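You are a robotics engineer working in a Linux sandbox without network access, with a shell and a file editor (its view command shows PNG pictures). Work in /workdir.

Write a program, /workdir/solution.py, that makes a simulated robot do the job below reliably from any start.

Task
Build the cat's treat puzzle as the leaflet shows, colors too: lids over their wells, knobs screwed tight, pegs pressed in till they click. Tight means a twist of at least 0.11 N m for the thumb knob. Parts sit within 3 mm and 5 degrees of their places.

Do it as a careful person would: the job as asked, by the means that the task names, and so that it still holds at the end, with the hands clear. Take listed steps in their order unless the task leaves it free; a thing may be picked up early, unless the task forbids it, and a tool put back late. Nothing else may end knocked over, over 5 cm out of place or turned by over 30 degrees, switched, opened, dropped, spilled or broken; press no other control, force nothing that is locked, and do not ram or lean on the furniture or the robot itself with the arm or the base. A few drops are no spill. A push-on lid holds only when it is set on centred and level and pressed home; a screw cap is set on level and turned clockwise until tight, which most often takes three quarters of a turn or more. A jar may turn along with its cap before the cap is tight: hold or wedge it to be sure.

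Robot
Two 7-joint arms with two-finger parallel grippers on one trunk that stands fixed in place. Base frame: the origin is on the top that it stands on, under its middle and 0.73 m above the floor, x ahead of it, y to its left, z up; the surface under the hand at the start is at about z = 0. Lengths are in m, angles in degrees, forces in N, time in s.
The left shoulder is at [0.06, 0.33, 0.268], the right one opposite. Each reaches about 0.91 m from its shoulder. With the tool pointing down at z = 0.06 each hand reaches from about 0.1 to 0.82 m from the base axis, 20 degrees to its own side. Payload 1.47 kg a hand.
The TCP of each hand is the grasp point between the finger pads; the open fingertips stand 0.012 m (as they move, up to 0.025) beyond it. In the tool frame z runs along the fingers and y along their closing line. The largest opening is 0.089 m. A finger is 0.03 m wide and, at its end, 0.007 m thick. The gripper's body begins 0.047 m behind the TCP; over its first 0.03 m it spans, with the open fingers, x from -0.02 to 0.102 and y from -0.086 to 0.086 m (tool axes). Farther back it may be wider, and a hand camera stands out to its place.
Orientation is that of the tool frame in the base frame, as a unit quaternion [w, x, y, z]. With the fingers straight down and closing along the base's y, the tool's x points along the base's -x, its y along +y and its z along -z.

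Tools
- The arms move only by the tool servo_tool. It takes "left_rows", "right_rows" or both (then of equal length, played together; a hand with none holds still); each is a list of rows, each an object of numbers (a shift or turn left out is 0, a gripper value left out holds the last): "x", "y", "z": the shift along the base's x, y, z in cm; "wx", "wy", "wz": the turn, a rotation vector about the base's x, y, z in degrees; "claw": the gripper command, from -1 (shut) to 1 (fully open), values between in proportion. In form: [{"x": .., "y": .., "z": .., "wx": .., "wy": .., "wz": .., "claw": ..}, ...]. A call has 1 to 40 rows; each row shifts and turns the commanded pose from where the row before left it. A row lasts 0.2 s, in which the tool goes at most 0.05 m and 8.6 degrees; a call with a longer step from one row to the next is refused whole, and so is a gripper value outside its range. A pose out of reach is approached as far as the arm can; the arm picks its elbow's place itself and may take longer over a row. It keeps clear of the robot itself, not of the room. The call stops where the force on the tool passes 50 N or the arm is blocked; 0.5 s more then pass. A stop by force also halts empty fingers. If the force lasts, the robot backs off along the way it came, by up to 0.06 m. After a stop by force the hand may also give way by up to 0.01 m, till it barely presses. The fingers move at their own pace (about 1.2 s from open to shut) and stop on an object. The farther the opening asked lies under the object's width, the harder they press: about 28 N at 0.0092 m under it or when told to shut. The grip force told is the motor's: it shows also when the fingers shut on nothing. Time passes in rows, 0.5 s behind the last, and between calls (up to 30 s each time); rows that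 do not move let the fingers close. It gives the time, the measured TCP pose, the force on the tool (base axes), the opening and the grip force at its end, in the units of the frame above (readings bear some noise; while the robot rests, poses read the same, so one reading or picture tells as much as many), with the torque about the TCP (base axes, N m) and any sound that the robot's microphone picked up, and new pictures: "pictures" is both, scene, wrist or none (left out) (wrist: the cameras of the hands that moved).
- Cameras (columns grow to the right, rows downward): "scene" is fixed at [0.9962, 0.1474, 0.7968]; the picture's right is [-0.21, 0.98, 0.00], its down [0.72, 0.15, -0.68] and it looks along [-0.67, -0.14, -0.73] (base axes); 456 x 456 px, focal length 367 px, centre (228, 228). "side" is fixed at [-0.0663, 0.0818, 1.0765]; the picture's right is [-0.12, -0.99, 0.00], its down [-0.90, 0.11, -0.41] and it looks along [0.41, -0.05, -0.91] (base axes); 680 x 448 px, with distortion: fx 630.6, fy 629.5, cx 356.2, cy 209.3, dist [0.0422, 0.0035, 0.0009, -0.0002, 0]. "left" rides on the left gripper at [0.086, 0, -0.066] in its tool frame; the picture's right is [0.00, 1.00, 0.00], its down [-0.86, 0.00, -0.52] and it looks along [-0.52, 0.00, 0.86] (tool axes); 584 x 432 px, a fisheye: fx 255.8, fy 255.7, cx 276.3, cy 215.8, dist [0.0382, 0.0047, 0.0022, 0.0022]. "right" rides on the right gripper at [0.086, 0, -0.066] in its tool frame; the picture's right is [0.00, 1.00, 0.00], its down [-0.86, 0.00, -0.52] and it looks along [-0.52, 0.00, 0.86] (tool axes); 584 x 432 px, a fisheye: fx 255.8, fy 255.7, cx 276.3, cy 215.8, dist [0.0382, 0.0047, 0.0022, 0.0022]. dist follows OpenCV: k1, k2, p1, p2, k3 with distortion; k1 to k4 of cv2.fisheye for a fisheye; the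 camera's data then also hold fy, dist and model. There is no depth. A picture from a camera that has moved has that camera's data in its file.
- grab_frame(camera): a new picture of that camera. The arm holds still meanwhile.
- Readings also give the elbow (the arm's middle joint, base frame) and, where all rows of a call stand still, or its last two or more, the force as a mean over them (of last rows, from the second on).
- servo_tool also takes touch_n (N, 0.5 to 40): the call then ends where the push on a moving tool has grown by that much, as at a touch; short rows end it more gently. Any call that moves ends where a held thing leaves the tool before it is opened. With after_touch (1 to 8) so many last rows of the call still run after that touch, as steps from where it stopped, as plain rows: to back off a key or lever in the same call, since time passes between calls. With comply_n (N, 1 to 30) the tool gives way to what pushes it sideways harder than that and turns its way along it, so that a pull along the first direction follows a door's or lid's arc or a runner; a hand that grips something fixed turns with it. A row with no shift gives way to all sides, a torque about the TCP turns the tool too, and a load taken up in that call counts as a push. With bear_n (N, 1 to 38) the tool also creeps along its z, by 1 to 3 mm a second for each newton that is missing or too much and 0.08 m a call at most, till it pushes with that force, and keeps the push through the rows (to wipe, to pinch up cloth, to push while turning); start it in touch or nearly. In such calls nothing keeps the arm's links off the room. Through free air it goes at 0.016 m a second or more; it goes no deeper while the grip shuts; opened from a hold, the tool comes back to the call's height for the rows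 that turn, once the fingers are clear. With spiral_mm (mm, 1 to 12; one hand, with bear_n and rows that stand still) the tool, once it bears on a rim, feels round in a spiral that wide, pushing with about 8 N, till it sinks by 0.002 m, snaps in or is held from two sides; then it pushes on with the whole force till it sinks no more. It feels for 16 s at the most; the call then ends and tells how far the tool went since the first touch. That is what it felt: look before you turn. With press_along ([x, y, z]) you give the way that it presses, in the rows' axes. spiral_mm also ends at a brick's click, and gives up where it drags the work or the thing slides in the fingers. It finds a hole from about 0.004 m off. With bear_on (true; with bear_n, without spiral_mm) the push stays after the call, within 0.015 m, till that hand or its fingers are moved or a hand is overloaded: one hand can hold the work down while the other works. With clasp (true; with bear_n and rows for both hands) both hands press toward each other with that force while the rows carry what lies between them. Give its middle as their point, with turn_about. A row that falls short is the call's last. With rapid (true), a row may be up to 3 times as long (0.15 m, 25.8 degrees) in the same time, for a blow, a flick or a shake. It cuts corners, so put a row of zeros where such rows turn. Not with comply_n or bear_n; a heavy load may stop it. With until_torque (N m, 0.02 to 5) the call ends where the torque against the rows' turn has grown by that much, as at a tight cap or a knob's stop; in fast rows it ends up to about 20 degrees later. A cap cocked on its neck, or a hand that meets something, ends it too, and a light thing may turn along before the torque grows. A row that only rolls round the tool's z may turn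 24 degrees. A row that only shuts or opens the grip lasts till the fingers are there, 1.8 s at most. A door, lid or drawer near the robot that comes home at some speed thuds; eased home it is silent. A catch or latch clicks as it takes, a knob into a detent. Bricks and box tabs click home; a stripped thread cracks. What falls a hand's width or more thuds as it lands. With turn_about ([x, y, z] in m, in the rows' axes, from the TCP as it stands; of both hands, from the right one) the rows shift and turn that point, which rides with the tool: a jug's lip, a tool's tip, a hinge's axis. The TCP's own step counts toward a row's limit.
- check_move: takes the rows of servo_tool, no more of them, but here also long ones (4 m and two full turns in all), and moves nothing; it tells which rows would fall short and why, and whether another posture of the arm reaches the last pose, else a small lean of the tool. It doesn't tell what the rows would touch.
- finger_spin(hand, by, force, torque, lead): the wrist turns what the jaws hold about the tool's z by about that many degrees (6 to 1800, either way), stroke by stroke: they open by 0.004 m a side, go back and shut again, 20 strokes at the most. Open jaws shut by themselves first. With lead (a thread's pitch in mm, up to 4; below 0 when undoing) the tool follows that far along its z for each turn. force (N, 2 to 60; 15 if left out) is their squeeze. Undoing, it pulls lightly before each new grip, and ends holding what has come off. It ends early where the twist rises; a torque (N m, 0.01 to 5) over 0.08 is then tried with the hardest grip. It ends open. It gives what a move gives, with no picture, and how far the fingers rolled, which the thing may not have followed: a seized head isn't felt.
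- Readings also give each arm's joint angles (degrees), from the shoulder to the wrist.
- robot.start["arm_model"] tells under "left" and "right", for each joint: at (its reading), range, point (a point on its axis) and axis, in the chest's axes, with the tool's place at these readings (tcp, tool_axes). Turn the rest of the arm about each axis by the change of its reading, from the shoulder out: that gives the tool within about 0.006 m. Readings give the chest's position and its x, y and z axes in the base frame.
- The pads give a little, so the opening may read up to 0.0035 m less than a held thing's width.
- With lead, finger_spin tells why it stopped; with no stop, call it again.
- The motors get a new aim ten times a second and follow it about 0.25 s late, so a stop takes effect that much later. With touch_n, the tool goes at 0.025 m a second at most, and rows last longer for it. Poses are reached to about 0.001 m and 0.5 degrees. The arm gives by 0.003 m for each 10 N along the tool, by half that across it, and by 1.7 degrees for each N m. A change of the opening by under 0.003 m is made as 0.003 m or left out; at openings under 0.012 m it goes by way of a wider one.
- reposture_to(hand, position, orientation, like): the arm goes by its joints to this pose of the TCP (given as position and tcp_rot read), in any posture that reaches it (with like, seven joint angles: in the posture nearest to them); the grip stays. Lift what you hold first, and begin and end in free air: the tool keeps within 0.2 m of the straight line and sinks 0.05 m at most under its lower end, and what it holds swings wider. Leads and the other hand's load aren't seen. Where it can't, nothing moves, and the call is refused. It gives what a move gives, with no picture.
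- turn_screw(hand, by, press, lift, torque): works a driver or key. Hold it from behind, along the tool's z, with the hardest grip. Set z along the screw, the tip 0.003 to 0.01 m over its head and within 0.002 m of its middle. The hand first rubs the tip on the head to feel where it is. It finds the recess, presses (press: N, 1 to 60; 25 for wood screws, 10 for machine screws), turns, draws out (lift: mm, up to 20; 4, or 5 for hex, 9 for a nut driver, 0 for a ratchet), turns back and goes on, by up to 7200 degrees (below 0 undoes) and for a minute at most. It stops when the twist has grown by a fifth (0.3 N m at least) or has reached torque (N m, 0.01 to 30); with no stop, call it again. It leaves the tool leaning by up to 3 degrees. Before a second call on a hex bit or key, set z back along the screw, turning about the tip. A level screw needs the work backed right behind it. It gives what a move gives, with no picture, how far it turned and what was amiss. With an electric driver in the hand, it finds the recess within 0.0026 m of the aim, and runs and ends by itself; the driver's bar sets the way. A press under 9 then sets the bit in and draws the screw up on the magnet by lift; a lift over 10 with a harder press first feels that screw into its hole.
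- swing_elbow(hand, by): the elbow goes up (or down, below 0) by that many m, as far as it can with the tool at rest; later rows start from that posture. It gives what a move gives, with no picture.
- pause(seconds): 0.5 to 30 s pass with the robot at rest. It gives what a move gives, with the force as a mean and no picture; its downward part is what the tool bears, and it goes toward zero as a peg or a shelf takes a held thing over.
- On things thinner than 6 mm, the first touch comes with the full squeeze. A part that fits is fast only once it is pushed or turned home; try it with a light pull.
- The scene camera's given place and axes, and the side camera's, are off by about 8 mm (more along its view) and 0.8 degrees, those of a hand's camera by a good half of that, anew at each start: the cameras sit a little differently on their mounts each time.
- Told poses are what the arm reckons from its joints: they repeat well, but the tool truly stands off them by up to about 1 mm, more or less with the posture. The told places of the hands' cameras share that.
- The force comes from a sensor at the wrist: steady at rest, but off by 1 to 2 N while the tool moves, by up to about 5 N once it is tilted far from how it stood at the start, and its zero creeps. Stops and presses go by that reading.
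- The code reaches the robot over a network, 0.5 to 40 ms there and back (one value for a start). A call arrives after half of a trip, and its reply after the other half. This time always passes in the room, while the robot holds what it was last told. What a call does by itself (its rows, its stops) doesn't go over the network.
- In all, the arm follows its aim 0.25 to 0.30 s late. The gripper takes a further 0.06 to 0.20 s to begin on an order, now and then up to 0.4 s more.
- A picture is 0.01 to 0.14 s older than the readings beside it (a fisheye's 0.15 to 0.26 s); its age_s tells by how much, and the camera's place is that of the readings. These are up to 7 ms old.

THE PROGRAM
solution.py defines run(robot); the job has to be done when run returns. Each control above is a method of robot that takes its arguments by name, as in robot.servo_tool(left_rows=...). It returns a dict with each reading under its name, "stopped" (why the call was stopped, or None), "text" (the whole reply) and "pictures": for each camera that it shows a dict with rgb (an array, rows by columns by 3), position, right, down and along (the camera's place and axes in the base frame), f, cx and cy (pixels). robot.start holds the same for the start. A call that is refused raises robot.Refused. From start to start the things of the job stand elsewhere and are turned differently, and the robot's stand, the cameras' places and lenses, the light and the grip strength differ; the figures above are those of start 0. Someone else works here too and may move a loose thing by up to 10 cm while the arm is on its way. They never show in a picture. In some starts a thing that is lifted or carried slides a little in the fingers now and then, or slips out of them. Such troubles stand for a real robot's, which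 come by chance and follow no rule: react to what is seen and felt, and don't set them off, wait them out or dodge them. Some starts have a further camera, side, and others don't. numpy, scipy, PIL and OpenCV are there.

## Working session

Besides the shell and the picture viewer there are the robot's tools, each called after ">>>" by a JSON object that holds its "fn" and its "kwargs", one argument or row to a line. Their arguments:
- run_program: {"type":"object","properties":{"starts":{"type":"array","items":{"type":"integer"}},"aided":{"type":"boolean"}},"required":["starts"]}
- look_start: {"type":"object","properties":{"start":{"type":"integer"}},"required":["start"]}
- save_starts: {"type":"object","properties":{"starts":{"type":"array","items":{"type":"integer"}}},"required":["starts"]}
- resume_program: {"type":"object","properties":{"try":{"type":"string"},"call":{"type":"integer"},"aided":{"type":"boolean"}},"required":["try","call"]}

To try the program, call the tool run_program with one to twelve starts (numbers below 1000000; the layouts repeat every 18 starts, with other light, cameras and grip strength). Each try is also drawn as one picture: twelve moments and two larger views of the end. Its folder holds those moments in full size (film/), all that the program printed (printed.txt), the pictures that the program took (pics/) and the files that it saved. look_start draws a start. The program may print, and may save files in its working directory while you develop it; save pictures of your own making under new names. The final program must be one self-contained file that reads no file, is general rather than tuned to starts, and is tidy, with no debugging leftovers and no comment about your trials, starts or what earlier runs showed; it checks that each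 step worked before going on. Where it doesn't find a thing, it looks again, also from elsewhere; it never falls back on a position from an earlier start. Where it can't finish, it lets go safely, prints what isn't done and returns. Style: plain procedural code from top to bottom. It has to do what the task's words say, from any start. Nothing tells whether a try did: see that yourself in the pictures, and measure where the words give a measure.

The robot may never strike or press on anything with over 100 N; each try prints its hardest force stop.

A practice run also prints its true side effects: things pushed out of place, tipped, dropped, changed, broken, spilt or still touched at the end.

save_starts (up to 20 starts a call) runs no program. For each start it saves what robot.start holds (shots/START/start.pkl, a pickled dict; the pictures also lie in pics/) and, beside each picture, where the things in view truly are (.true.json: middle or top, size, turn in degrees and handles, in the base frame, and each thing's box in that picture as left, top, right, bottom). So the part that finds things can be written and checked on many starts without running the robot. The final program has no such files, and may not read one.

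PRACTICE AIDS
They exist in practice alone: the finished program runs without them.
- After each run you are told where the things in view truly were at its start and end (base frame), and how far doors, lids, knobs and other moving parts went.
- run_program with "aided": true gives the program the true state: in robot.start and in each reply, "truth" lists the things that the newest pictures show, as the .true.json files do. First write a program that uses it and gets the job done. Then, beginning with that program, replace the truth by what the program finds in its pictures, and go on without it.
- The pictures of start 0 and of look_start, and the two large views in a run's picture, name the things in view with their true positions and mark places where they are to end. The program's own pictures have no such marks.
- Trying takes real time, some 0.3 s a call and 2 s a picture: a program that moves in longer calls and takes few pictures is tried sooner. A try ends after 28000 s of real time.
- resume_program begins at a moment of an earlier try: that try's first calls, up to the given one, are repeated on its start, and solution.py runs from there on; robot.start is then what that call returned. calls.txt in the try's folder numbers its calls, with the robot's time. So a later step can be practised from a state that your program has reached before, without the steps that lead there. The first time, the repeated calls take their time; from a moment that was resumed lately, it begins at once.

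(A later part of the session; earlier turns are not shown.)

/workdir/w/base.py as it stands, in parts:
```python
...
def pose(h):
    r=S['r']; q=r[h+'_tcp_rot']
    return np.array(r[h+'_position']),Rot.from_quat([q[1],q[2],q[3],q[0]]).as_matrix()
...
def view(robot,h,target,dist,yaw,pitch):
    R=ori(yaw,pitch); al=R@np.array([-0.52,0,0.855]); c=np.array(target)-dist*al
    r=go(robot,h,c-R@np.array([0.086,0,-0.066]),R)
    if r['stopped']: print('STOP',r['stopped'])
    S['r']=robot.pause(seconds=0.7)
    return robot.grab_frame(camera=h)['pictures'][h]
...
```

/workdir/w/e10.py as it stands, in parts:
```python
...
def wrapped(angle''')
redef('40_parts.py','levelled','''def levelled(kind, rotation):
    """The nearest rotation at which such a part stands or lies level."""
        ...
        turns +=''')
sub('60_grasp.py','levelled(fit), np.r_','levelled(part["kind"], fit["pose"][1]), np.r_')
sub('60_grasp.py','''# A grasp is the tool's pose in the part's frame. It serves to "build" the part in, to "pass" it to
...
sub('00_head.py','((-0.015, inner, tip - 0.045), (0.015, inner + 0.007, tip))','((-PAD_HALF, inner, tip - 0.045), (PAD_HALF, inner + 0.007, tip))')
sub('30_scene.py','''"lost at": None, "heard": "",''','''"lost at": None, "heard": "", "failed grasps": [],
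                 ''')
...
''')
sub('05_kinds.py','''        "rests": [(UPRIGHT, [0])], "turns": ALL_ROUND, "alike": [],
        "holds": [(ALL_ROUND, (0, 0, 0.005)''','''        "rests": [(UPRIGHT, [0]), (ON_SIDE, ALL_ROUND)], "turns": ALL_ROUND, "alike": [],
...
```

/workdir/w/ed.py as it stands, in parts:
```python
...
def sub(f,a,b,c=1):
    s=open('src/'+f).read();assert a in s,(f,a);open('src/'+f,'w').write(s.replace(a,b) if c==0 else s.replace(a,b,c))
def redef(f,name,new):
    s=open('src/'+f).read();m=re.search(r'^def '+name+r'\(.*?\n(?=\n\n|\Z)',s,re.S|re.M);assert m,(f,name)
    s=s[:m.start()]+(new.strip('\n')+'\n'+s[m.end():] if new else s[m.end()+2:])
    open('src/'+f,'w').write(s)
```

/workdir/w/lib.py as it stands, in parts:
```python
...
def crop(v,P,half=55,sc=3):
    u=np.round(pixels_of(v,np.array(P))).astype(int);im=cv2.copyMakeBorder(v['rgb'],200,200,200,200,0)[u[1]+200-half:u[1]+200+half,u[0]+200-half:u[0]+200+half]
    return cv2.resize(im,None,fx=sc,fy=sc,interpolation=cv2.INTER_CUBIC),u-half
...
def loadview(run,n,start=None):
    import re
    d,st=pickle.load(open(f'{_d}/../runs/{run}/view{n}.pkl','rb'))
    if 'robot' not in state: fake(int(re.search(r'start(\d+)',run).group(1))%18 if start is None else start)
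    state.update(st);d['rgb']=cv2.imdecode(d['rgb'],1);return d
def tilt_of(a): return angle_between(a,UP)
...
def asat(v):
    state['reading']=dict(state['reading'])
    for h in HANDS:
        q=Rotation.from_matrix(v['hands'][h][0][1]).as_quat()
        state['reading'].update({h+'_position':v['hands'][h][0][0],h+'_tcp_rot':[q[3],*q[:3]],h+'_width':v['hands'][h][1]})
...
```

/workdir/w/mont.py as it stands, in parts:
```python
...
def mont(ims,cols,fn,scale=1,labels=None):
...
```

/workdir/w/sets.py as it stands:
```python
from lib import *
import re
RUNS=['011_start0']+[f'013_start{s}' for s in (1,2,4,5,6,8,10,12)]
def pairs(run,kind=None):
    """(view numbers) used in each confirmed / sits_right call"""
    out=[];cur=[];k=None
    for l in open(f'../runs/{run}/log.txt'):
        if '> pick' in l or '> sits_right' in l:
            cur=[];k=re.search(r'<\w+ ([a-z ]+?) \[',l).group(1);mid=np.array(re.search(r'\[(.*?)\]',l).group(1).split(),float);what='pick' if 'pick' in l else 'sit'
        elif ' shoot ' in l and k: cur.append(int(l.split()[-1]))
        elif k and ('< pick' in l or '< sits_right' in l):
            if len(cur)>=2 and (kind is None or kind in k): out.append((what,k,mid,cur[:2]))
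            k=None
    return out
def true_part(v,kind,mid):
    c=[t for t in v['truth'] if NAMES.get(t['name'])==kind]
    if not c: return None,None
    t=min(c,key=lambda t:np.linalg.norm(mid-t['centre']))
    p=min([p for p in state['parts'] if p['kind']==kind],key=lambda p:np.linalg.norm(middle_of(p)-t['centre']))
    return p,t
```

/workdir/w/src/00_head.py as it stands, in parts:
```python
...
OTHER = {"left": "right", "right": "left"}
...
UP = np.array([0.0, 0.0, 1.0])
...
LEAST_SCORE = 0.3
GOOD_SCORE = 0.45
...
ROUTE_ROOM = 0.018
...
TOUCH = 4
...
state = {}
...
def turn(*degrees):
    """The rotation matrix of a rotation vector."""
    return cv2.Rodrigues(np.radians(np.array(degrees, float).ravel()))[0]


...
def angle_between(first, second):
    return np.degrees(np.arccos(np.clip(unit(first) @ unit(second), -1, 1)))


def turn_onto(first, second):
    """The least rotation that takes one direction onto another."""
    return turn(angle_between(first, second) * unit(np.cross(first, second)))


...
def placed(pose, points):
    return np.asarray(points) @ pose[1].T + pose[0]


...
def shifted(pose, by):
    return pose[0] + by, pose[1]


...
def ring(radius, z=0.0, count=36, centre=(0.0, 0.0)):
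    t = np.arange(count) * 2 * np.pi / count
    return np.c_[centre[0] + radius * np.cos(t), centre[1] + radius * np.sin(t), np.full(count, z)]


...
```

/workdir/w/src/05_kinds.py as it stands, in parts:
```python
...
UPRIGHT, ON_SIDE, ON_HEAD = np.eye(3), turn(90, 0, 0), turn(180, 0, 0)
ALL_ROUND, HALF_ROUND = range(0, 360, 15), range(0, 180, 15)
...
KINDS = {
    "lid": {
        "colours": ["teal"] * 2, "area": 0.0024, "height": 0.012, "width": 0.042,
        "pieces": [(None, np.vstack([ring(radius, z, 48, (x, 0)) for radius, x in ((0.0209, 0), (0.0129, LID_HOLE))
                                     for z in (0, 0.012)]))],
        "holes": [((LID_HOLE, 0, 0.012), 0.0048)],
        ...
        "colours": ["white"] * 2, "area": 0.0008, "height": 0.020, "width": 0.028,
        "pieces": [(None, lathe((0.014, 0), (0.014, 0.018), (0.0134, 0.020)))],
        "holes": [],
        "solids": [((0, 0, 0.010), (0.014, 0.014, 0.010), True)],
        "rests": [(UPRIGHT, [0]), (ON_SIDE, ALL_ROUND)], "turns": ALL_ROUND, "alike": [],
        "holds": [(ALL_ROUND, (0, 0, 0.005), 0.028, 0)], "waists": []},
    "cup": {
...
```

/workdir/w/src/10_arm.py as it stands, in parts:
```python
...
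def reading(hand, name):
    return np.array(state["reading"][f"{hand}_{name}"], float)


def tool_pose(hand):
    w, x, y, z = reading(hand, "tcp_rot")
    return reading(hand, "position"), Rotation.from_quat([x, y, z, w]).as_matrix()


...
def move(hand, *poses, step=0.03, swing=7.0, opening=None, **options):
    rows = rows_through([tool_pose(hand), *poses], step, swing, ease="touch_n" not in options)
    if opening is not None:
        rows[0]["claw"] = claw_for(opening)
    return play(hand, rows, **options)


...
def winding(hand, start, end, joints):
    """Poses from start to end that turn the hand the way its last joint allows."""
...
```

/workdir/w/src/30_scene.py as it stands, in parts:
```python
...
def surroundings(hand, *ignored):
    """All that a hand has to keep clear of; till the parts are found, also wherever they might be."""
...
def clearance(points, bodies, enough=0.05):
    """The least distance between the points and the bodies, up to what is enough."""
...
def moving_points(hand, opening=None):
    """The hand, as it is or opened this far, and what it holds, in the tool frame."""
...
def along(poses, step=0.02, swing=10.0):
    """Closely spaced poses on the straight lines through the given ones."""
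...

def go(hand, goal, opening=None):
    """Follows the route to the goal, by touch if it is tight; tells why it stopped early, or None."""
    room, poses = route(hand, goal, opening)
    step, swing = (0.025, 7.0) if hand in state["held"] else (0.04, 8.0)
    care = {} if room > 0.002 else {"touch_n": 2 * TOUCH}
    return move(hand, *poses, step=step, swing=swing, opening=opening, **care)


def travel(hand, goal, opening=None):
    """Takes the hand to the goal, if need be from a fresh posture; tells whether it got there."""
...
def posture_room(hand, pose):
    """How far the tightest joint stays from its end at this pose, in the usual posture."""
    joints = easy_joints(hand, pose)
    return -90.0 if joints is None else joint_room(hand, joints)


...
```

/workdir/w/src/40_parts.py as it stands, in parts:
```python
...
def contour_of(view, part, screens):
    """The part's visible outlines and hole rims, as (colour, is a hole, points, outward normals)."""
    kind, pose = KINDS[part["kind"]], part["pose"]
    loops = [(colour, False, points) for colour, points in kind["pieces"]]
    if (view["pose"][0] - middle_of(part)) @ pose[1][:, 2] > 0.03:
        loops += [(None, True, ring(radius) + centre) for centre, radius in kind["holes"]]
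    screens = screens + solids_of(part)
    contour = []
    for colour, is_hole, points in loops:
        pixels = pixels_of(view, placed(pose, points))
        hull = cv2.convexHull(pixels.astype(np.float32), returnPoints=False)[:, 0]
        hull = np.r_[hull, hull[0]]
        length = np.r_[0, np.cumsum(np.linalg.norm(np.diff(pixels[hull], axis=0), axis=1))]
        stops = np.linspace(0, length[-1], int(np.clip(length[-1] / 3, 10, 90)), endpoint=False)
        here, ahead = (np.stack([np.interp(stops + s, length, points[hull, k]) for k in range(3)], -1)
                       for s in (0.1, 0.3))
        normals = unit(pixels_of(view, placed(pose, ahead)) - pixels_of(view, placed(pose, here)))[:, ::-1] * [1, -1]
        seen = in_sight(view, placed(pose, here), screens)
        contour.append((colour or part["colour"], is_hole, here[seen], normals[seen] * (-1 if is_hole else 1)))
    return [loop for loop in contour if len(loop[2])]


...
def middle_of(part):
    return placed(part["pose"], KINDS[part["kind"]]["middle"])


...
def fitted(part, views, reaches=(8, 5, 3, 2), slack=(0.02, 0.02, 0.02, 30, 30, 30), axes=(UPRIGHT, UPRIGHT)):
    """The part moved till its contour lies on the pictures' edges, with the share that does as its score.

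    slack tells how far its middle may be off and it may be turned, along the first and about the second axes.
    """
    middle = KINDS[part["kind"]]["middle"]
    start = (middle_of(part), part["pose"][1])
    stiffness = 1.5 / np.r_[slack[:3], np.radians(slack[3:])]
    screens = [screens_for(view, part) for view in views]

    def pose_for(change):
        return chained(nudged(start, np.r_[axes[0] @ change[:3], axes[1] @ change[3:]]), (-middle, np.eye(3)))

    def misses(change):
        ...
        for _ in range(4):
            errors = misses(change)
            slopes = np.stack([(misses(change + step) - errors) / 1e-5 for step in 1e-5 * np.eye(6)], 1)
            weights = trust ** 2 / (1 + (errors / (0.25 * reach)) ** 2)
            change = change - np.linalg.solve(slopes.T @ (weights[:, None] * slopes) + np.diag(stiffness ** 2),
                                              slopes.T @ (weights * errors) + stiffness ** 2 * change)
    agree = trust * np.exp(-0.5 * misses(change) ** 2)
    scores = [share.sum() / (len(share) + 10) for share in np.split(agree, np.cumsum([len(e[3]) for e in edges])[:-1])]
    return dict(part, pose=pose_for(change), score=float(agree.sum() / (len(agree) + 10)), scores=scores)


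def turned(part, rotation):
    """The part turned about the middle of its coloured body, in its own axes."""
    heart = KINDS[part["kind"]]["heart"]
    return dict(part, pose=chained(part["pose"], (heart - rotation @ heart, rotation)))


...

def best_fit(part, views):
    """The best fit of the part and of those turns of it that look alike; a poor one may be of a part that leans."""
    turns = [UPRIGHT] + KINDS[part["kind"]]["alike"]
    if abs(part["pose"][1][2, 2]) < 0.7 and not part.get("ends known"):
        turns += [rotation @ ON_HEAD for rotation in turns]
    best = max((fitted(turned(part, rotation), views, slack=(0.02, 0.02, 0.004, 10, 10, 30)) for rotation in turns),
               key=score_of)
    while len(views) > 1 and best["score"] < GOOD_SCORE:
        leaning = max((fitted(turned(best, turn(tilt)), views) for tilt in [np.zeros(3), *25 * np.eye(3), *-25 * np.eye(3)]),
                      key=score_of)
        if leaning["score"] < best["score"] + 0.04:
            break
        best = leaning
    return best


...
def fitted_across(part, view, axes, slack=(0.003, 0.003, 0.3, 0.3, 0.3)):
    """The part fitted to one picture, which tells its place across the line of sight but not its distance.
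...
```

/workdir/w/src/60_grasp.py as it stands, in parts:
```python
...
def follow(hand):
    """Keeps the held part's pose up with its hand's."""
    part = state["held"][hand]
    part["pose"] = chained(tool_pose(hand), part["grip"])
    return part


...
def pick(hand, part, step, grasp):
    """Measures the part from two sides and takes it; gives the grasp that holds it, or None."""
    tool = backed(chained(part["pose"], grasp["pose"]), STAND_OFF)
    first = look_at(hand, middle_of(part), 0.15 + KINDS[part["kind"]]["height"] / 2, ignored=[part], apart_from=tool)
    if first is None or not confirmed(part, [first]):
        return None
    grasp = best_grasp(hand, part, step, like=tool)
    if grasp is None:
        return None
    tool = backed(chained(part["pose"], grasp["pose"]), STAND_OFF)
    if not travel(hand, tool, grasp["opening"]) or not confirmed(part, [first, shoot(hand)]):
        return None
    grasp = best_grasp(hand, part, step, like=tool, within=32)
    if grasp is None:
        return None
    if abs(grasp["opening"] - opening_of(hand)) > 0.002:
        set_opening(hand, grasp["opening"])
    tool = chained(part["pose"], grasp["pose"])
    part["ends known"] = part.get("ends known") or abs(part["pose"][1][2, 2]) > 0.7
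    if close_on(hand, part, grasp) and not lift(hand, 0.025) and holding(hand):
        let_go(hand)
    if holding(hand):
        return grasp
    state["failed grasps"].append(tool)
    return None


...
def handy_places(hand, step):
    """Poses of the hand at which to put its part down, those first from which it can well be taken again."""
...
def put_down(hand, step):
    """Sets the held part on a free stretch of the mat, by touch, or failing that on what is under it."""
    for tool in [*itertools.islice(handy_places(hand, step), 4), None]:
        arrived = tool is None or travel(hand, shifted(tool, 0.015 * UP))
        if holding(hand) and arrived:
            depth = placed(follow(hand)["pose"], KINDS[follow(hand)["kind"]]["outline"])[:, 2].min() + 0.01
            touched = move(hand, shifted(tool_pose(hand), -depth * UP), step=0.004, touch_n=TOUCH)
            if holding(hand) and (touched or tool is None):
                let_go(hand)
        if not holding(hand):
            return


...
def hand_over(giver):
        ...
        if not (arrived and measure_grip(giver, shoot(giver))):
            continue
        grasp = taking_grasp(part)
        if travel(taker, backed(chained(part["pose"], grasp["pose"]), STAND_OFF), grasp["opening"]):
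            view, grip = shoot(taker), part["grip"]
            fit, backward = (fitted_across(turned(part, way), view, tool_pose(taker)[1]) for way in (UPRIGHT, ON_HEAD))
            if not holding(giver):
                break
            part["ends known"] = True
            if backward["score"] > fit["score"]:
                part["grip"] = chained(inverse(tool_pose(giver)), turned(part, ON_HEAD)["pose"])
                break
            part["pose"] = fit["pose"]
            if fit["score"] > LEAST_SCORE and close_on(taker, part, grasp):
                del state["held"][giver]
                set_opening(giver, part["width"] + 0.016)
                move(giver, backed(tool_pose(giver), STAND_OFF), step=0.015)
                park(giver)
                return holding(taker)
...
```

```bash
cd /workdir/w && grep -n -E "LAID|shoot|< pick|< put_down|close_on|best_grasp|SHORT|TIGHT|DOUBT|SUPP|Error|TOUCH" ../runs/016_start15/log.txt | awk -F: '$1>50' | sed -E 's/ +/ /g; s/stops so far.*//' | cut -c1-210 | awk '/shoot/{printf "%s,",$NF;next}{print}'
```

```text
51: 62 112.6 best_grasp right <white knob [ 0.2365 -0.2927 0.0194] tilt1.4 yaw9.2> <tip w0.028 c0.44 room5.2 op0.040> [[ 0.2473 -0.2877 0.0396] tilt28.6 yaw-155.9]
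20,57: 65 117.6 best_grasp right <white knob [ 0.2359 -0.2923 0.0194] tilt0.0 yaw13.6> <tip w0.028 c0.21 room5.0 op0.040> [[ 0.2467 -0.2863 0.0394] tilt30.0 yaw-151.4]
21,62: 68 124.0 best_grasp right <white knob [ 0.2359 -0.2922 0.0193] tilt0.0 yaw18.3> <tip w0.028 c0.24 room4.9 op0.040> [[ 0.2462 -0.2854 0.0392] tilt30.0 yaw-146.7]
63: 68 124.0 > close_on (right,<white knob [ 0.2359 -0.2922 0.0193] tilt0.0 yaw18.3>,<tip w0.028 c0.24 room4.9 op0.040>)
65: 73 131.0 < close_on True cpu0.0 grip [ 4.3551 0. 33.2869] axis [-0.4931 0.0073 -0.87 ] x [ 0.8401 0.264 -0.4739]
68: 74 132.5 < pick <tip w0.028 c0.24 room4.9 op0.040> cpu0.8 
70: 74 132.5 best_grasp right <white knob [ 0.3602 -0.2503 0.023 ] tilt90.0 yaw-146.3> <tip w0.028 c0.37 room4.5 op0.040> [[ 0.3511 -0.2367 0.0389] tilt30.0 yaw-56.3]
71: 74 132.5 best_grasp right <white knob [ 0.3803 -0.2702 0.023 ] tilt90.0 yaw-146.3> <tip w0.028 c0.37 room4.5 op0.040> [[ 0.3712 -0.2566 0.0389] tilt30.0 yaw-56.3]
72: 74 132.5 best_grasp right <white knob [ 0.4003 -0.2901 0.023 ] tilt90.0 yaw-146.3> <tip w0.028 c0.38 room4.5 op0.040> [[ 0.3913 -0.2765 0.0389] tilt30.0 yaw-56.3]
73: 76 141.0 * servo_tool right {'touch_n': 4} [ 0.3477 -0.2324 0.0354] F [3.6 1. 2.3] w 0.0272 stopped in row 6 (right hand): TOUCH
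74: 78 143.4 < put_down None cpu1.5 
75: 78 143.4 LAID <white knob [ 0.3594 -0.25 0.0228] tilt90.0 yaw-145.7>
22,23,24,25,80: 90 157.5 best_grasp right <white knob [ 0.3594 -0.25 0.0228] tilt90.0 yaw-145.7> <tip w0.028 c0.49 room4.3 op0.040> [[ 0.3686 -0.2635 0.0387] tilt30.0 yaw124.1]
26,86: 93 160.9 best_grasp right <white knob [ 0.3603 -0.2498 0.0229] tilt90.0 yaw-144.0> <tip w0.028 c0.30 room4.5 op0.040> [[ 0.3699 -0.2631 0.0389] tilt30.0 yaw125.9]
27,91: 96 164.4 best_grasp right <white knob [ 0.3602 -0.2499 0.0232] tilt90.0 yaw-144.2> <tip w0.028 c0.25 room4.8 op0.040> [[ 0.3698 -0.2632 0.0391] tilt30.0 yaw125.8]
92: 96 164.4 > close_on (right,<white knob [ 0.3602 -0.2499 0.0232] tilt90.0 yaw-144.2>,<tip w0.028 c0.25 room4.8 op0.040>)
94: 100 170.3 < close_on True cpu0.0 grip [ 2.572 -0. 16.8926] axis [-0.8669 0.0025 0.4985] x [-0.4812 0.257 -0.8381]
97: 101 171.8 < pick <tip w0.028 c0.25 room4.8 op0.040> cpu0.4 
99: 101 171.8 best_grasp right <white knob [ 0.3602 -0.2503 0.0194] tilt180.0 yaw140.6> <tip w0.028 c1.25 room5.0 op0.040> [[ 0.3582 -0.2625 0.0394] tilt30.0 yaw80.6]
100: 101 171.8 best_grasp right <white knob [ 0.3803 -0.2702 0.0194] tilt180.0 yaw140.6> <tip w0.028 c1.26 room5.0 op0.040> [[ 0.3782 -0.2824 0.0394] tilt30.0 yaw80.6]
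101: 101 171.8 best_grasp right <white knob [ 0.4003 -0.2901 0.0194] tilt180.0 yaw140.6> <tip w0.028 c1.27 room5.0 op0.040> [[ 0.4099 -0.298 0.0394] tilt30.0 yaw140.6]
102: 101 171.8 best_grasp right <white knob [ 0.4002 -0.2501 0.0194] tilt180.0 yaw-84.4> <tip w0.028 c1.25 room5.0 op0.040> [[ 0.3982 -0.2624 0.0394] tilt30.0 yaw80.6]
103: 103 181.7 * servo_tool right {'touch_n': 4} [ 0.3511 -0.2372 0.0356] F [3.7 0.7 1.7] w 0.0268 stopped in row 6 (right hand): TOUCH
104: 105 184.6 < put_down None cpu3.5 
105: 105 184.6 LAID <white knob [ 0.3604 -0.2501 0.0194] tilt179.8 yaw140.4>
28,29,30,31,110: 117 198.4 best_grasp left <white knob [0.1866 0.1341 0.0183] tilt0.4 yaw4.2> <tip w0.028 c0.54 room3.8 op0.040> [[0.1844 0.122 0.0383] tilt29.7 yaw79.0]
32,117: 122 209.4 best_grasp left <white knob [0.1867 0.1342 0.0183] tilt2.5 yaw3.9> <tip w0.028 c0.37 room4.2 op0.040> [[0.1847 0.1229 0.0387] tilt27.6 yaw78.6]
33,122: 125 213.7 best_grasp left <white knob [0.1868 0.1344 0.0186] tilt2.5 yaw2.3> <tip w0.028 c0.21 room5.0 op0.040> [[0.184 0.1232 0.0391] tilt27.6 yaw77.7]
123: 125 213.7 > close_on (left,<white knob [0.1868 0.1344 0.0186] tilt2.5 yaw2.3>,<tip w0.028 c0.21 room5.0 op0.040>)
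125: 130 220.5 < close_on True cpu0.0 grip [ 4.6739 -0. 32.3257] axis [-0.5055 0.0027 -0.8628] x [-0.2236 -0.9662 0.128 ]
128: 131 222.0 < pick <tip w0.028 c0.21 room5.0 op0.040> cpu0.6 
130: 131 222.0 best_grasp left <white knob [ 0.2999 -0.1905 0.0229] tilt90.0 yaw78.1> <tip w0.028 c0.40 room4.5 op0.040> [[ 0.2839 -0.1872 0.0389] tilt30.0 yaw-11.9]
131: 131 222.0 best_grasp left <white knob [ 0.3199 -0.1905 0.0229] tilt90.0 yaw78.1> <tip w0.028 c0.41 room4.5 op0.040> [[ 0.3039 -0.1871 0.0389] tilt30.0 yaw-11.9]
132: 131 222.0 best_grasp left <white knob [ 0.3399 -0.1904 0.0229] tilt90.0 yaw78.1> <tip w0.028 c0.45 room4.5 op0.040> [[ 0.3239 -0.187 0.0389] tilt30.0 yaw-11.9]
133: 131 222.0 best_grasp left <white knob [ 0.32 -0.2105 0.0229] tilt90.0 yaw78.1> <tip w0.028 c0.41 room4.5 op0.040> [[ 0.304 -0.2071 0.0389] tilt30.0 yaw-11.9]
134: 131 222.0 route TIGHT left -13.9 top 0.08
135: 132 228.7 * servo_tool left {'touch_n': 8} [0.2129 0.0281 0.0821] F [0.6 1. 1.9] w 0.0281 stopped in row 7 (left hand): TOUCH
136: 132 228.7 travel SHORT left [[ 0.2801 -0.1863 0.0502] tilt59.6 yaw168.0] [[0.2129 0.0281 0.0821] tilt29.0 yaw109.2] [ 63.9 -0.3 13.6 145.2 -33.4 53.1 28.9]
137: 132 228.7 route TIGHT left -14.9 top 0.08
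138: 133 230.9 * servo_tool left {'touch_n': 8} [0.2228 0.0044 0.0804] F [2.8 1.1 3.4] w 0.0281 stopped in row 3 (left hand): TOUCH
139: 133 230.9 travel SHORT left [[ 0.3001 -0.1862 0.0502] tilt59.6 yaw168.0] [[0.2228 0.0044 0.0804] tilt30.5 yaw114.8] [ 64. 2.5 13.8 143. -39.5 51.2 41.8]
140: 133 230.9 route TIGHT left -11.2 top 0.08
141: 134 232.2 * servo_tool left {'touch_n': 8} [ 0.2245 -0. 0.0808] F [2.1 1.3 1.3] w 0.0281 stopped in row 2 (left hand): TOUCH
142: 134 232.2 travel SHORT left [[ 0.3201 -0.1861 0.0502] tilt59.6 yaw168.0] [[ 0.2245 -0. 0.0808] tilt30.4 yaw115.3] [ 63.8 2.7 13.8 142.7 -40.3 50.7 43.3]
143: 134 232.2 route TIGHT left -10.0 top 0.08
144: 135 234.4 * servo_tool left {'touch_n': 8} [ 0.2328 -0.0229 0.0782] F [2.2 1.9 1.7] w 0.0281 stopped in row 3 (left hand): TOUCH
145: 135 234.4 travel SHORT left [[ 0.3002 -0.2062 0.0502] tilt59.6 yaw168.0] [[ 0.2328 -0.0229 0.0782] tilt31.0 yaw119.3] [ 63.8 4.9 13.4 141.1 -45.9 47.6 53.9]
146: 136 235.3 * servo_tool left {'touch_n': 4} [ 0.2329 -0.0235 0.0783] F [1.8 1.6 0.8] w 0.0281 stopped in row 2 (left hand): TOUCH
147: 138 238.0 < put_down None cpu1.4 
148: 138 238.0 LAID <white knob [ 0.2443 -0.0194 0.0579] tilt47.1 yaw45.6>
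149: 138 238.0 route TIGHT left -9.8 top 0.13
34,35,36,37,155: 150 253.7 best_grasp right <red cup [ 0.2282 -0.0489 0.0284] tilt1.0 yaw-2.2> <tip w0.042 c1.40 room2.3 op0.048> [[ 0.2295 -0.0536 0.0384] tilt30.4 yaw102.2]
38,160: 154 262.1 doubt DOUBT <blue cup [0.216 0.0591 0.0298] tilt1.4 yaw7.2>
162: 154 262.1 < pick None cpu0.2 
163: 154 262.1 best_grasp right <red cup [ 0.2275 -0.0502 0.032 ] tilt5.9 yaw-10.9> <tip w0.042 c1.57 room2.3 op0.048> [[ 0.2288 -0.063 0.0401] tilt54.9 yaw-89.8]
39,169: 157 267.3 < pick None cpu0.2 
170: 157 267.3 best_grasp right <red cup [ 0.2268 -0.0499 0.0324] tilt4.9 yaw-7.2> <tip w0.042 c0.63 room7.3 op0.054> [[ 0.2145 -0.0545 0.04 ] tilt57.0 yaw-151.3]
40,175: 160 269.9 doubt DOUBT <white knob [ 0.2443 -0.0194 0.0579] tilt47.1 yaw45.6>
177: 160 269.9 < pick None cpu0.1 
178: 160 269.9 best_grasp left <yellow cup [0.1925 0.2657 0.0291] tilt2.4 yaw9.7> <tip w0.042 c0.28 room5.1 op0.054> [[0.1976 0.2667 0.039 ] tilt32.2 yaw-170.9]
41,184: 164 278.7 best_grasp left <yellow cup [0.1942 0.2652 0.029 ] tilt0.9 yaw8.6> <tip w0.042 c0.19 room5.3 op0.054> [[0.1991 0.2645 0.039 ] tilt30.7 yaw173.9]
42,189: 167 282.5 best_grasp left <yellow cup [0.1929 0.2657 0.028 ] tilt1.0 yaw4.9> <tip w0.042 c0.32 room4.5 op0.054> [[0.1979 0.2648 0.038 ] tilt31.0 yaw170.1]
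190: 167 282.5 > close_on (left,<yellow cup [0.1929 0.2657 0.028 ] tilt1.0 yaw4.9>,<tip w0.042 c0.32 room4.5 op0.054>)
192: 172 289.6 < close_on True cpu0.0 grip [ 9.9395 0. 27.2775] axis [-0.5002 -0.0048 -0.8659] x [ 0.8367 -0.2599 -0.482 ]
195: 173 291.2 < pick <tip w0.042 c0.32 room4.5 op0.054> cpu0.6 
197: 173 291.2 best_grasp left <yellow cup [ 0.2799 -0.1706 0.0315] tilt90.0 yaw80.2> <pass w0.042 c0.10 room10.0 op0.054> [[ 0.2946 -0.1731 0.0482] tilt0.0 yaw170.2]
198: 173 291.2 best_grasp left <yellow cup [ 0.2999 -0.1905 0.0315] tilt90.0 yaw80.2> <pass w0.042 c0.11 room10.0 op0.054> [[ 0.3146 -0.1931 0.0482] tilt0.0 yaw170.2]
199: 173 291.2 best_grasp left <yellow cup [ 0.3199 -0.1905 0.0315] tilt90.0 yaw80.2> <pass w0.042 c0.11 room10.0 op0.054> [[ 0.3346 -0.193 0.0482] tilt0.0 yaw170.2]
200: 173 291.2 best_grasp left <yellow cup [ 0.3399 -0.1904 0.0315] tilt90.0 yaw80.2> <pass w0.042 c0.12 room7.4 op0.054> [[ 0.3546 -0.1929 0.0482] tilt0.0 yaw170.2]
201: 173 291.2 route TIGHT left 4.5 top 0.13
202: 175 300.4 * servo_tool left {'touch_n': 4} [ 0.2701 -0.1684 0.0346] F [ 2.9 2.2 -2. ] w 0.0413 stopped in row 6 (left hand): TOUCH
203: 177 303.0 < put_down None cpu1.1 
204: 177 303.0 LAID <yellow cup [ 0.2797 -0.17 0.0296] tilt90.0 yaw79.9>
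43,44,45,46,209: 189 316.7 best_grasp left <brown post [0.4746 0.2796 0.0577] tilt0.6 yaw88.7> <tip w0.02 c0.15 room10.0 op0.032> [[0.474 0.2596 0.0744] tilt59.6 yaw-90.7]
47,216: 192 321.7 best_grasp left <brown post [0.4752 0.28 0.0594] tilt0.0 yaw88.7> <tip w0.02 c0.00 room10.0 op0.032> [[0.4747 0.2599 0.0759] tilt60.0 yaw-91.4]
48,222: 195 326.1 best_grasp left <brown post [0.4755 0.2805 0.0594] tilt0.0 yaw91.1> <tip w0.02 c0.01 room10.0 op0.032> [[0.4759 0.2604 0.0759] tilt60.0 yaw-89.0]
223: 195 326.1 > close_on (left,<brown post [0.4755 0.2805 0.0594] tilt0.0 yaw91.1>,<tip w0.02 c0.01 room10.0 op0.032>)
225: 198 331.4 < close_on True cpu0.0 grip [-47.4721 -0. 51.058 ] axis [ 0.8669 -0.001 -0.4986] x [ 0.4985 -0.0052 0.8668]
228: 199 333.0 < pick <tip w0.02 c0.01 room10.0 op0.032> cpu0.5 
230: 199 333.0 best_grasp left <brown post [0.3978 0.3699 0.0194] tilt90.0 yaw18.6> <move w0.02 c1.88 room6.9 op0.032> [[0.3978 0.3684 0.0409] tilt20.0 yaw-89.2]
231: 199 333.0 best_grasp left <brown post [0.3977 0.3899 0.0194] tilt90.0 yaw18.6> <pass w0.02 c0.49 room5.5 op0.032> [[0.3977 0.3849 0.0394] tilt0.0 yaw-89.2]
232: 199 333.0 best_grasp left <brown post [0.3781 0.2698 0.0194] tilt90.0 yaw-71.4> <pass w0.02 c0.65 room6.9 op0.032> [[0.3731 0.2697 0.0414] tilt0.0 yaw-179.2]
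233: 199 333.0 best_grasp left <brown post [0.3782 0.2498 0.0194] tilt90.0 yaw-71.4> <pass w0.02 c0.33 room7.0 op0.032> [[0.3732 0.2497 0.0374] tilt0.0 yaw-179.2]
234: 199 333.0 best_grasp left <brown post [ 0.3399 -0.1704 0.0194] tilt90.0 yaw-161.4> <pass w0.02 c0.35 room7.0 op0.026> [[ 0.3398 -0.1654 0.0374] tilt0.0 yaw-89.2]
235: 201 341.9 * servo_tool left {'touch_n': 4} [0.3974 0.407 0.0385] F [-0.8 0. 0.8] w 0.02 stopped in row 6 (left hand): TOUCH
236: 203 344.8 < put_down None cpu1.5 
237: 203 344.8 LAID <brown post [0.3976 0.3904 0.0179] tilt90.0 yaw-175.8>
49,50,51,52,242: 215 360.9 best_grasp left <brown post [0.4751 0.3494 0.0575] tilt0.4 yaw88.1> <tip w0.02 c0.19 room10.0 op0.032> [[0.4914 0.3489 0.0777] tilt29.6 yaw178.0]
53,249: 218 366.5 best_grasp left <brown post [0.4759 0.3498 0.0594] tilt0.0 yaw90.6> <tip w0.02 c0.01 room10.0 op0.032> [[0.4924 0.35 0.0795] tilt30.0 yaw-179.4]
54,255: 221 370.5 best_grasp left <brown post [0.4748 0.3494 0.058 ] tilt0.9 yaw91.3> <tip w0.02 c0.00 room10.0 op0.032> [[0.4916 0.3497 0.0779] tilt30.9 yaw-178.6]
256: 221 370.5 > close_on (left,<brown post [0.4748 0.3494 0.058 ] tilt0.9 yaw91.3>,<tip w0.02 c0.00 room10.0 op0.032>)
258: 225 376.6 < close_on True cpu0.0 grip [19.9317 0. 69.0046] axis [-0.5036 -0.0053 -0.8639] x [ 0.001 -1. 0.0055]
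261: 226 378.1 < pick <tip w0.02 c0.00 room10.0 op0.032> cpu0.4 
263: 227 380.9 * servo_tool left {'touch_n': 4} [0.4924 0.3502 0.0774] F [-1.9 -0.2 0.9] w 0.02 stopped in row 8 (left hand): TOUCH
264: 229 384.1 < put_down None cpu0.6 
265: 229 384.1 LAID <brown post [0.4745 0.3502 0.058 ] tilt1.0 yaw91.3>
55,56,57,58,
```

```bash
cd /workdir/w && cat > t64.py <<'EOF'
from sets import *
ims=[];lab=[]
for n,kind in [(22,'knob'),(23,'knob'),(24,'knob'),(26,'knob'),(27,'knob'),(28,'knob'),(29,'knob'),(31,'knob'),(43,'cup'),(44,'cup'),(49,'post'),(50,'post'),(51,'post'),(52,'post'),(45,'cup')]:
    v=loadview('016_start15',n)
    p=min([p for p in state['parts'] if p['kind']==kind],key=lambda p:angle_between(middle_of(p)-v['pose'][0],v['pose'][1][:,2])+100*np.linalg.norm(middle_of(p)-v['pose'][0]))
    im,off=crop(v,middle_of(p),*((40,3) if kind=='knob' else (80,1.5)));ims+=[im];lab+=[n]
mont(ims,5,'v.png',1,lab)
EOF
python3 t64.py
```

```text
(no output)
```

View /workdir/w/v.png

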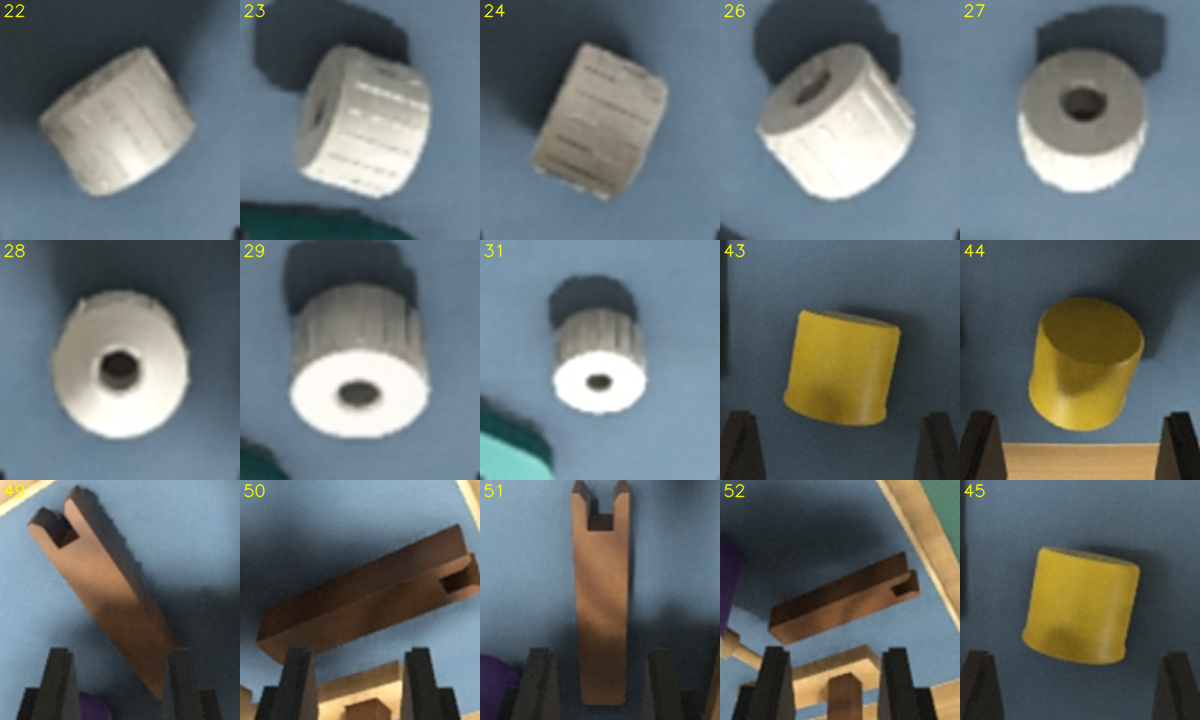

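```bash
cd /workdir/w && cat > e11.py <<'EOF'
from ed import *
sub('05_kinds.py','''(0.0134, 0.020)))],
        "holes": [],''','''(0.0134, 0.020)))],
        "holes": [((0, 0, 0), 0.0044)],''')
sub('40_parts.py','''    if (view["pose"][0] - middle_of(part)) @ pose[1][:, 2] > 0.03:
        loops += [(None, True, ring(radius) + centre) for centre, radius in kind["holes"]]
''','''    above = (view["pose"][0] - middle_of(part)) @ pose[1][:, 2]
    loops += [(None, True, ring(radius) + centre) for centre, radius in kind["holes"]
              if above * np.sign(centre[2] - kind["middle"][2]) > 0.03]
''')
sub('40_parts.py','''scores=scores)''','''scores=scores,
                agree=(agree.sum(), len(agree)))''')
EOF
python3 e11.py; cat > t65.py <<'EOF'
# margins between the true way round and the flipped one
from sets import *
import sys
def margins(p,V,rot):
    a=fitted(p,V,slack=(0.02,0.02,0.004,10,10,30));b=fitted(turned(a,rot),V,slack=(0.02,0.02,0.004,10,10,30))
    return [a['score']-b['score']]+[(a['agree'][0]-t*a['agree'][1])-(b['agree'][0]-t*b['agree'][1]) for t in(0.1,0.2,0.3)]
def near_part(v,kind,mid=None):
    return min([p for p in state['parts'] if p['kind']==kind],key=lambda p:np.linalg.norm(middle_of(p)-mid) if mid is not None else angle_between(middle_of(p)-v['pose'][0],v['pose'][1][:,2])+100*np.linalg.norm(middle_of(p)-v['pose'][0]))
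np.set_printoptions(precision=2)
for ns,kind in [((22,),'knob'),((23,),'knob'),((24,),'knob'),((25,),'knob'),((26,27),'knob'),((28,),'knob'),((29,),'knob'),((31,),'knob'),((28,29),'knob'),((43,),'cup'),((44,),'cup'),((45,),'cup'),((46,),'cup'),((43,44),'cup'),((49,),'post'),((50,),'post'),((51,),'post'),((52,),'post'),((49,50),'post')]:
    V=[loadview('016_start15',n) for n in ns];asat(V[-1]);print(ns,kind,np.array(margins(near_part(V[0],kind),V,ON_HEAD)))
for ns in [(173,),(174,),(173,174),(264,),(265,),(264,265),(253,254)]:
    V=[loadview('015_start902',n) for n in ns];asat(V[-1]);print(ns,'post (173 is right, others flipped)',np.array(margins(near_part(V[0],'post'),V,ON_HEAD)))
M={}
for run in [f'015_start{s}' for s in (3,7,9,11,13,14)]+[f'013_start{s}' for s in (1,2,5,6)]:
    state.clear()
    for what,kind,mid,ns in pairs(run):
        if what!='pick' or kind in('lid','drum'): continue
        loadview(run,ns[1]);V=[loadview(run,n) for n in ns];asat(V[-1]);p=near_part(V[0],kind,mid)
        for k,W in(('1',V[:1]),('2',V)): M.setdefault((kind,k),[]).append(margins(p,W,turn(0,0,90) if kind=='post' else ON_HEAD))
for k,m in M.items(): print(k,len(m),'min',np.min(m,0),'p10',np.percentile(m,10,axis=0),'med',np.median(m,0))
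EOF
time python3 t65.py
```

```text
(22,) knob [ 0.01 -0.99 -0.69 -0.39]
(23,) knob [-0.04  2.53  1.53  0.53]
(24,) knob [0.01 0.8  0.8  0.8 ]
(25,) knob [-0.04  2.93  1.93  0.93]
(26, 27) knob [-0.   14.23 11.93  9.63]
(28,) knob [ 0.07 22.73 19.73 16.73]
(29,) knob [-0.01 -2.51 -2.21 -1.91]
(31,) knob [0.03 6.82 5.82 4.82]
(28, 29) knob [ 0.01 17.72 15.12 12.52]
(43,) cup [0.   1.04 0.94 0.84]
(44,) cup [ 0.16  0.94  6.04 11.14]
(45,) cup [-0.04 -2.08 -2.58 -3.08]
(46,) cup [ 0.13 -2.84  0.46  3.76]
(43, 44) cup [  0.11 -10.93  -1.63   7.67]
(49,) post [-0.02  4.86  3.46  2.06]
(50,) post [0.01 2.51 2.21 1.91]
(51,) post [ 0.05 10.34  9.44  8.54]
(52,) post [0.08 8.97 8.37 7.77]
(49, 50) post [0.   9.11 7.21 5.31]
(173,) post (173 is right, others flipped) [ 0.03 -7.39 -5.29 -3.19]
(174,) post (173 is right, others flipped) [  0.01 -16.83 -13.73 -10.63]
(173, 174) post (173 is right, others flipped) [0.07 4.46 7.06 9.66]
(264,) post (173 is right, others flipped) [-0.03 -7.54 -6.74 -5.94]
(265,) post (173 is right, others flipped) [ 0.02 -3.81 -2.41 -1.01]
(264, 265) post (173 is right, others flipped) [  0.02 -13.63  -9.93  -6.23]
(253, 254) post (173 is right, others flipped) [  0.02 -24.24 -19.04 -13.84]
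('knob', '1') 35 min [ 0.05 -6.19 -3.79 -1.39] p10 [ 0.07 -1.21  0.23  1.76] med [0.1  1.43 2.61 3.81]
('knob', '2') 35 min [ 0.06 -2.56 -0.06  2.44] p10 [ 0.08 -0.71  1.81  4.3 ] med [0.11 2.96 5.14 7.38]
('cup', '1') 45 min [-0.27 -1.45  2.55  6.55] p10 [ 0.08 33.12 27.42 19.97] med [ 0.15 41.98 36.68 32.86]
('cup', '2') 45 min [ 0.06  5.51 13.41 21.31] p10 [ 0.11 68.94 57.3  46.03] med [ 0.16 88.29 76.48 65.92]
('short peg', '1') 31 min [0.08 5.03 5.13 5.23] p10 [0.13 8.92 8.93 9.23] med [ 0.21 16.63 15.53 15.26]
('short peg', '2') 31 min [ 0.11 17.04 16.64 16.24] p10 [ 0.13 19.24 18.14 17.64] med [ 0.24 33.37 33.16 33.6 ]
('tall peg', '1') 34 min [0.01 5.04 4.54 4.04] p10 [0.07 7.91 7.22 7.1 ] med [ 0.18 16.36 16.14 16.17]
('tall peg', '2') 34 min [ 0.04 11.08 10.8   9.7 ] p10 [ 0.09 15.74 15.37 16.38] med [ 0.22 37.79 37.74 36.33]
('post', '1') 22 min [ -0.13 -14.33 -14.43 -14.53] p10 [-0.07 -7.86 -7.77 -7.68] med [0.07 8.72 8.71 8.31]
('post', '2') 22 min [ -0.12 -31.07 -30.27 -29.47] p10 [ -0.08 -17.87 -16.79 -15.95] med [ 0.09 15.89 16.59 17.29]
real	0m30.520s
user	0m30.359s
sys	0m0.256s
```

```bash
cd /workdir/w && cat > e12.py <<'EOF'
from ed import *
sub('40_parts.py','''    return dict(part, pose=pose_for(change), score=float(agree.sum() / (len(agree) + 10)), scores=scores,
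                agree=(agree.sum(), len(agree)))''','''    return dict(part, pose=pose_for(change), score=float(agree.sum() / (len(agree) + 10)), scores=scores,
                evidence=float((agree - LEAST_SCORE).sum()))''')
sub('40_parts.py','''    slack tells how far its middle may be off and it may be turned, along the first and about the second axes.
''','''    slack tells how far its middle may be off and it may be turned, along the first and about the second axes.
    The evidence, unlike the score, grows with each detail that is expected and found.
''')
redef('40_parts.py','best_fit','''def best_fit(part, views):
    """The best fit of the part and of those turns of it that look alike; a poor one may be of a part that leans."""
    turns = [UPRIGHT] + KINDS[part["kind"]]["alike"]
    if abs(part["pose"][1][2, 2]) < 0.7:
        turns += [rotation @ ON_HEAD for rotation in turns]
    fits = [fitted(turned(part, rotation), views, slack=(0.02, 0.02, 0.004, 10, 10, 30)) for rotation in turns]
    best = max(fits, key=lambda fit: fit["evidence"] + 2 * (fit is fits[0]))
    while len(views) > 1 and best["score"] < GOOD_SCORE:
        tilts = [np.zeros(3), *25 * np.eye(3), *-25 * np.eye(3)]
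        leaning = max((fitted(turned(best, turn(tilt)), views) for tilt in tilts), key=score_of)
        if leaning["score"] < best["score"] + 0.04:
            break
        best = leaning
    return best
''')
sub('60_grasp.py','''    part["ends known"] = part.get("ends known") or abs(part["pose"][1][2, 2]) > 0.7
''','')
sub('60_grasp.py','''            part["ends known"] = True
            if backward["score"] > fit["score"]:
''','''            if backward["evidence"] > fit["evidence"] + 2:
''')
sub('05_kinds.py','''(ON_SIDE, ALL_ROUND)], "turns": ALL_ROUND, "alike": [],
        "holds": [(ALL_ROUND, (0, 0, 0.005)''','''(ON_SIDE, ALL_ROUND)], "turns": ALL_ROUND, "alike": [ON_HEAD],
        "holds": [(ALL_ROUND, (0, 0, 0.005)''')
sub('05_kinds.py','''(ON_SIDE, ALL_ROUND)], "turns": ALL_ROUND, "alike": [],
        "holds": [(ALL_ROUND, (0, 0, 0.023)''','''(ON_SIDE, ALL_ROUND)], "turns": ALL_ROUND, "alike": [ON_HEAD],
        "holds": [(ALL_ROUND, (0, 0, 0.023)''')
redef('30_scene.py','route','''def plumbed(pose):
    return pose[0], turn_onto(pose[1][:, 2], -UP) @ pose[1]


def route(hand, goal, opening):
    """The lowest clear way to the goal, up, over and down, if need be with the hand plumb: its room and its poses."""
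    start, joints = tool_pose(hand), reading(hand, "joint angles")
    points, bodies = moving_points(hand, opening), surroundings(hand)
    lowest = min(start[0][2], goal[0][2])
    best = (-np.inf, None)
    for plumb in (False, True):
        for height in np.arange(lowest, max(0.36, lowest + 0.01), 0.015):
            first, last = (shifted(pose, UP * max(0.0, height - pose[0][2])) for pose in (start, goal))
            if best[0] > 0.005 and min(posture_room(hand, first), posture_room(hand, last)) < 0:
                break
            over = ([first, plumbed(first), *winding(hand, plumbed(first), plumbed(last), joints), last] if plumb
                    else [first, *winding(hand, first, last, joints)])
            room = ROUTE_ROOM
            for pose in itertools.chain([first, last], along(over)):
                room = min(room, clearance(placed(pose, points), bodies, ROUTE_ROOM))
                if room <= best[0] + 0.001 * np.sign(best[0]):
                    break
            else:
                best = (room, over + [goal])
            if best[0] > ROUTE_ROOM - 0.001:
                break
        if best[0] > 0.005:
            break
    return best
''')
redef('30_scene.py','go','''def go(hand, goal, opening=None):
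    """Follows the route to the goal, by touch if it is tight; tells why it stopped early, or None."""
    room, poses = route(hand, goal, opening)
    if room < clearance(placed(tool_pose(hand), moving_points(hand)), surroundings(hand), 0.0) - 0.003:
        return "no clear way"
    step, swing = (0.025, 7.0) if hand in state["held"] else (0.04, 8.0)
    care = {} if room > 0.002 else {"touch_n": 2 * TOUCH}
    return move(hand, *poses, step=step, swing=swing, opening=opening, **care)
''')
sub('60_grasp.py','handy_places(hand, step), 4)','handy_places(hand, step), 6)')
EOF
python3 e12.py; cat > t66.py <<'EOF'
from sets import *
O=pickle.load(open('inhand.pkl','rb'));M={}
for run,n,kind,own,e,dt in O:
    if own: continue
    state.clear();v=loadview(run,n);asat(v);g=OTHER[v['hand']];p=follow(g)
    a,b=(fitted_across(turned(p,w),v,tool_pose(v['hand'])[1]) for w in(UPRIGHT,ON_HEAD))
    if 'peg' in kind and abs(dt)<30: M.setdefault(kind,[]).append(a['evidence']-b['evidence'])
    else: print(run,n,kind,e.round(1),round(dt),round(a['score']-b['score'],2),round(a['evidence']-b['evidence'],1))
for k,m in M.items(): print(k,np.percentile(m,[0,10,50]))
v=loadview('015_start902',260);asat(v);p=follow('left');a,b=(fitted_across(turned(p,w),v,tool_pose('right')[1]) for w in(UPRIGHT,ON_HEAD));print(a['evidence']-b['evidence'],[t for t in v['truth'] if 'post' in t['name']],tilt_of(p['pose'][1][:,2]))
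EOF
python3 t66.py; grep -c TIGHT ../runs/01[35]*/log.txt; grep -h TIGHT ../runs/015*/log.txt | head
```

```text
013_start4 89 tall peg [ 8.9 -0.3 -2.3] 111 -0.27 -20.5
013_start4 91 tall peg [ 9.2 -0.1 -2. ] 130 -0.11 -11.8
013_start6 56 cup [0.3 1.1 0.2] 0 0.21 41.3
013_start8 127 drum [ 0.5 -0.5 -0.6] -3 0.15 24.4
013_start8 137 drum [ 0.4 -0.8 -0.6] -1 0.35 67.6
013_start8 148 drum [-0.3 -0.3  0.3] -1 0.4 74.8
015_start900 80 cup [ 0.5 -0.1  0.8] -7 0.08 18.3
015_start900 151 drum [ 1.2 -0.4 -0. ] -1 0.31 58.7
015_start902 113 cup [-0.3 -0.4  1. ] 0 0.21 41.9
015_start902 176 post [ 0.3 -0.4 13.1] 0 0.06 6.2
015_start902 256 post [-0.2  0.  -0.4] 91 -0.11 -7.4
015_start902 260 post [ 0.5  0.1 -0.5] 0 -0.03 4.9
015_start902 267 post [-0.1 -0.6  0.6] 89 -0.09 -5.7
015_start902 274 post [-0.2  0.1  0. ] 0 -0.04 2.7
015_start902 281 post [-0.3 -0.4 -0.2] 0 -0.03 3.7
short peg [-0.9513  0.5385  2.9537]
tall peg [-2.6889  2.3912  4.2053]
4.891197295909141 [{'name': 'forked post', 'centre': [0.342, 0.371, 0.099], 'size': [0.02, 0.02, 0.1], 'yaw': -155.0, 'tilt': 45, 'foot_top_z': [0.056, 0.141]}, {'name': 'forked post', 'centre': [0.43, 0.165, 0.07], 'size': [0.02, 0.02, 0.1], 'yaw': -89.0, 'tilt': 0, 'foot_top_z': [0.02, 0.12]}] 44.92040282409633
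../runs/013_start1/log.txt:0
../runs/013_start10/log.txt:0
../runs/013_start11/log.txt:0
../runs/013_start12/log.txt:0
../runs/013_start2/log.txt:0
../runs/013_start3/log.txt:0
../runs/013_start4/log.txt:0
../runs/013_start5/log.txt:0
../runs/013_start6/log.txt:0
../runs/013_start7/log.txt:0
../runs/013_start8/log.txt:0
../runs/013_start9/log.txt:0
../runs/015_start11/log.txt:0
../runs/015_start13/log.txt:0
../runs/015_start14/log.txt:0
../runs/015_start3/log.txt:0
../runs/015_start7/log.txt:0
../runs/015_start9/log.txt:0
../runs/015_start900/log.txt:0
../runs/015_start902/log.txt:0
```

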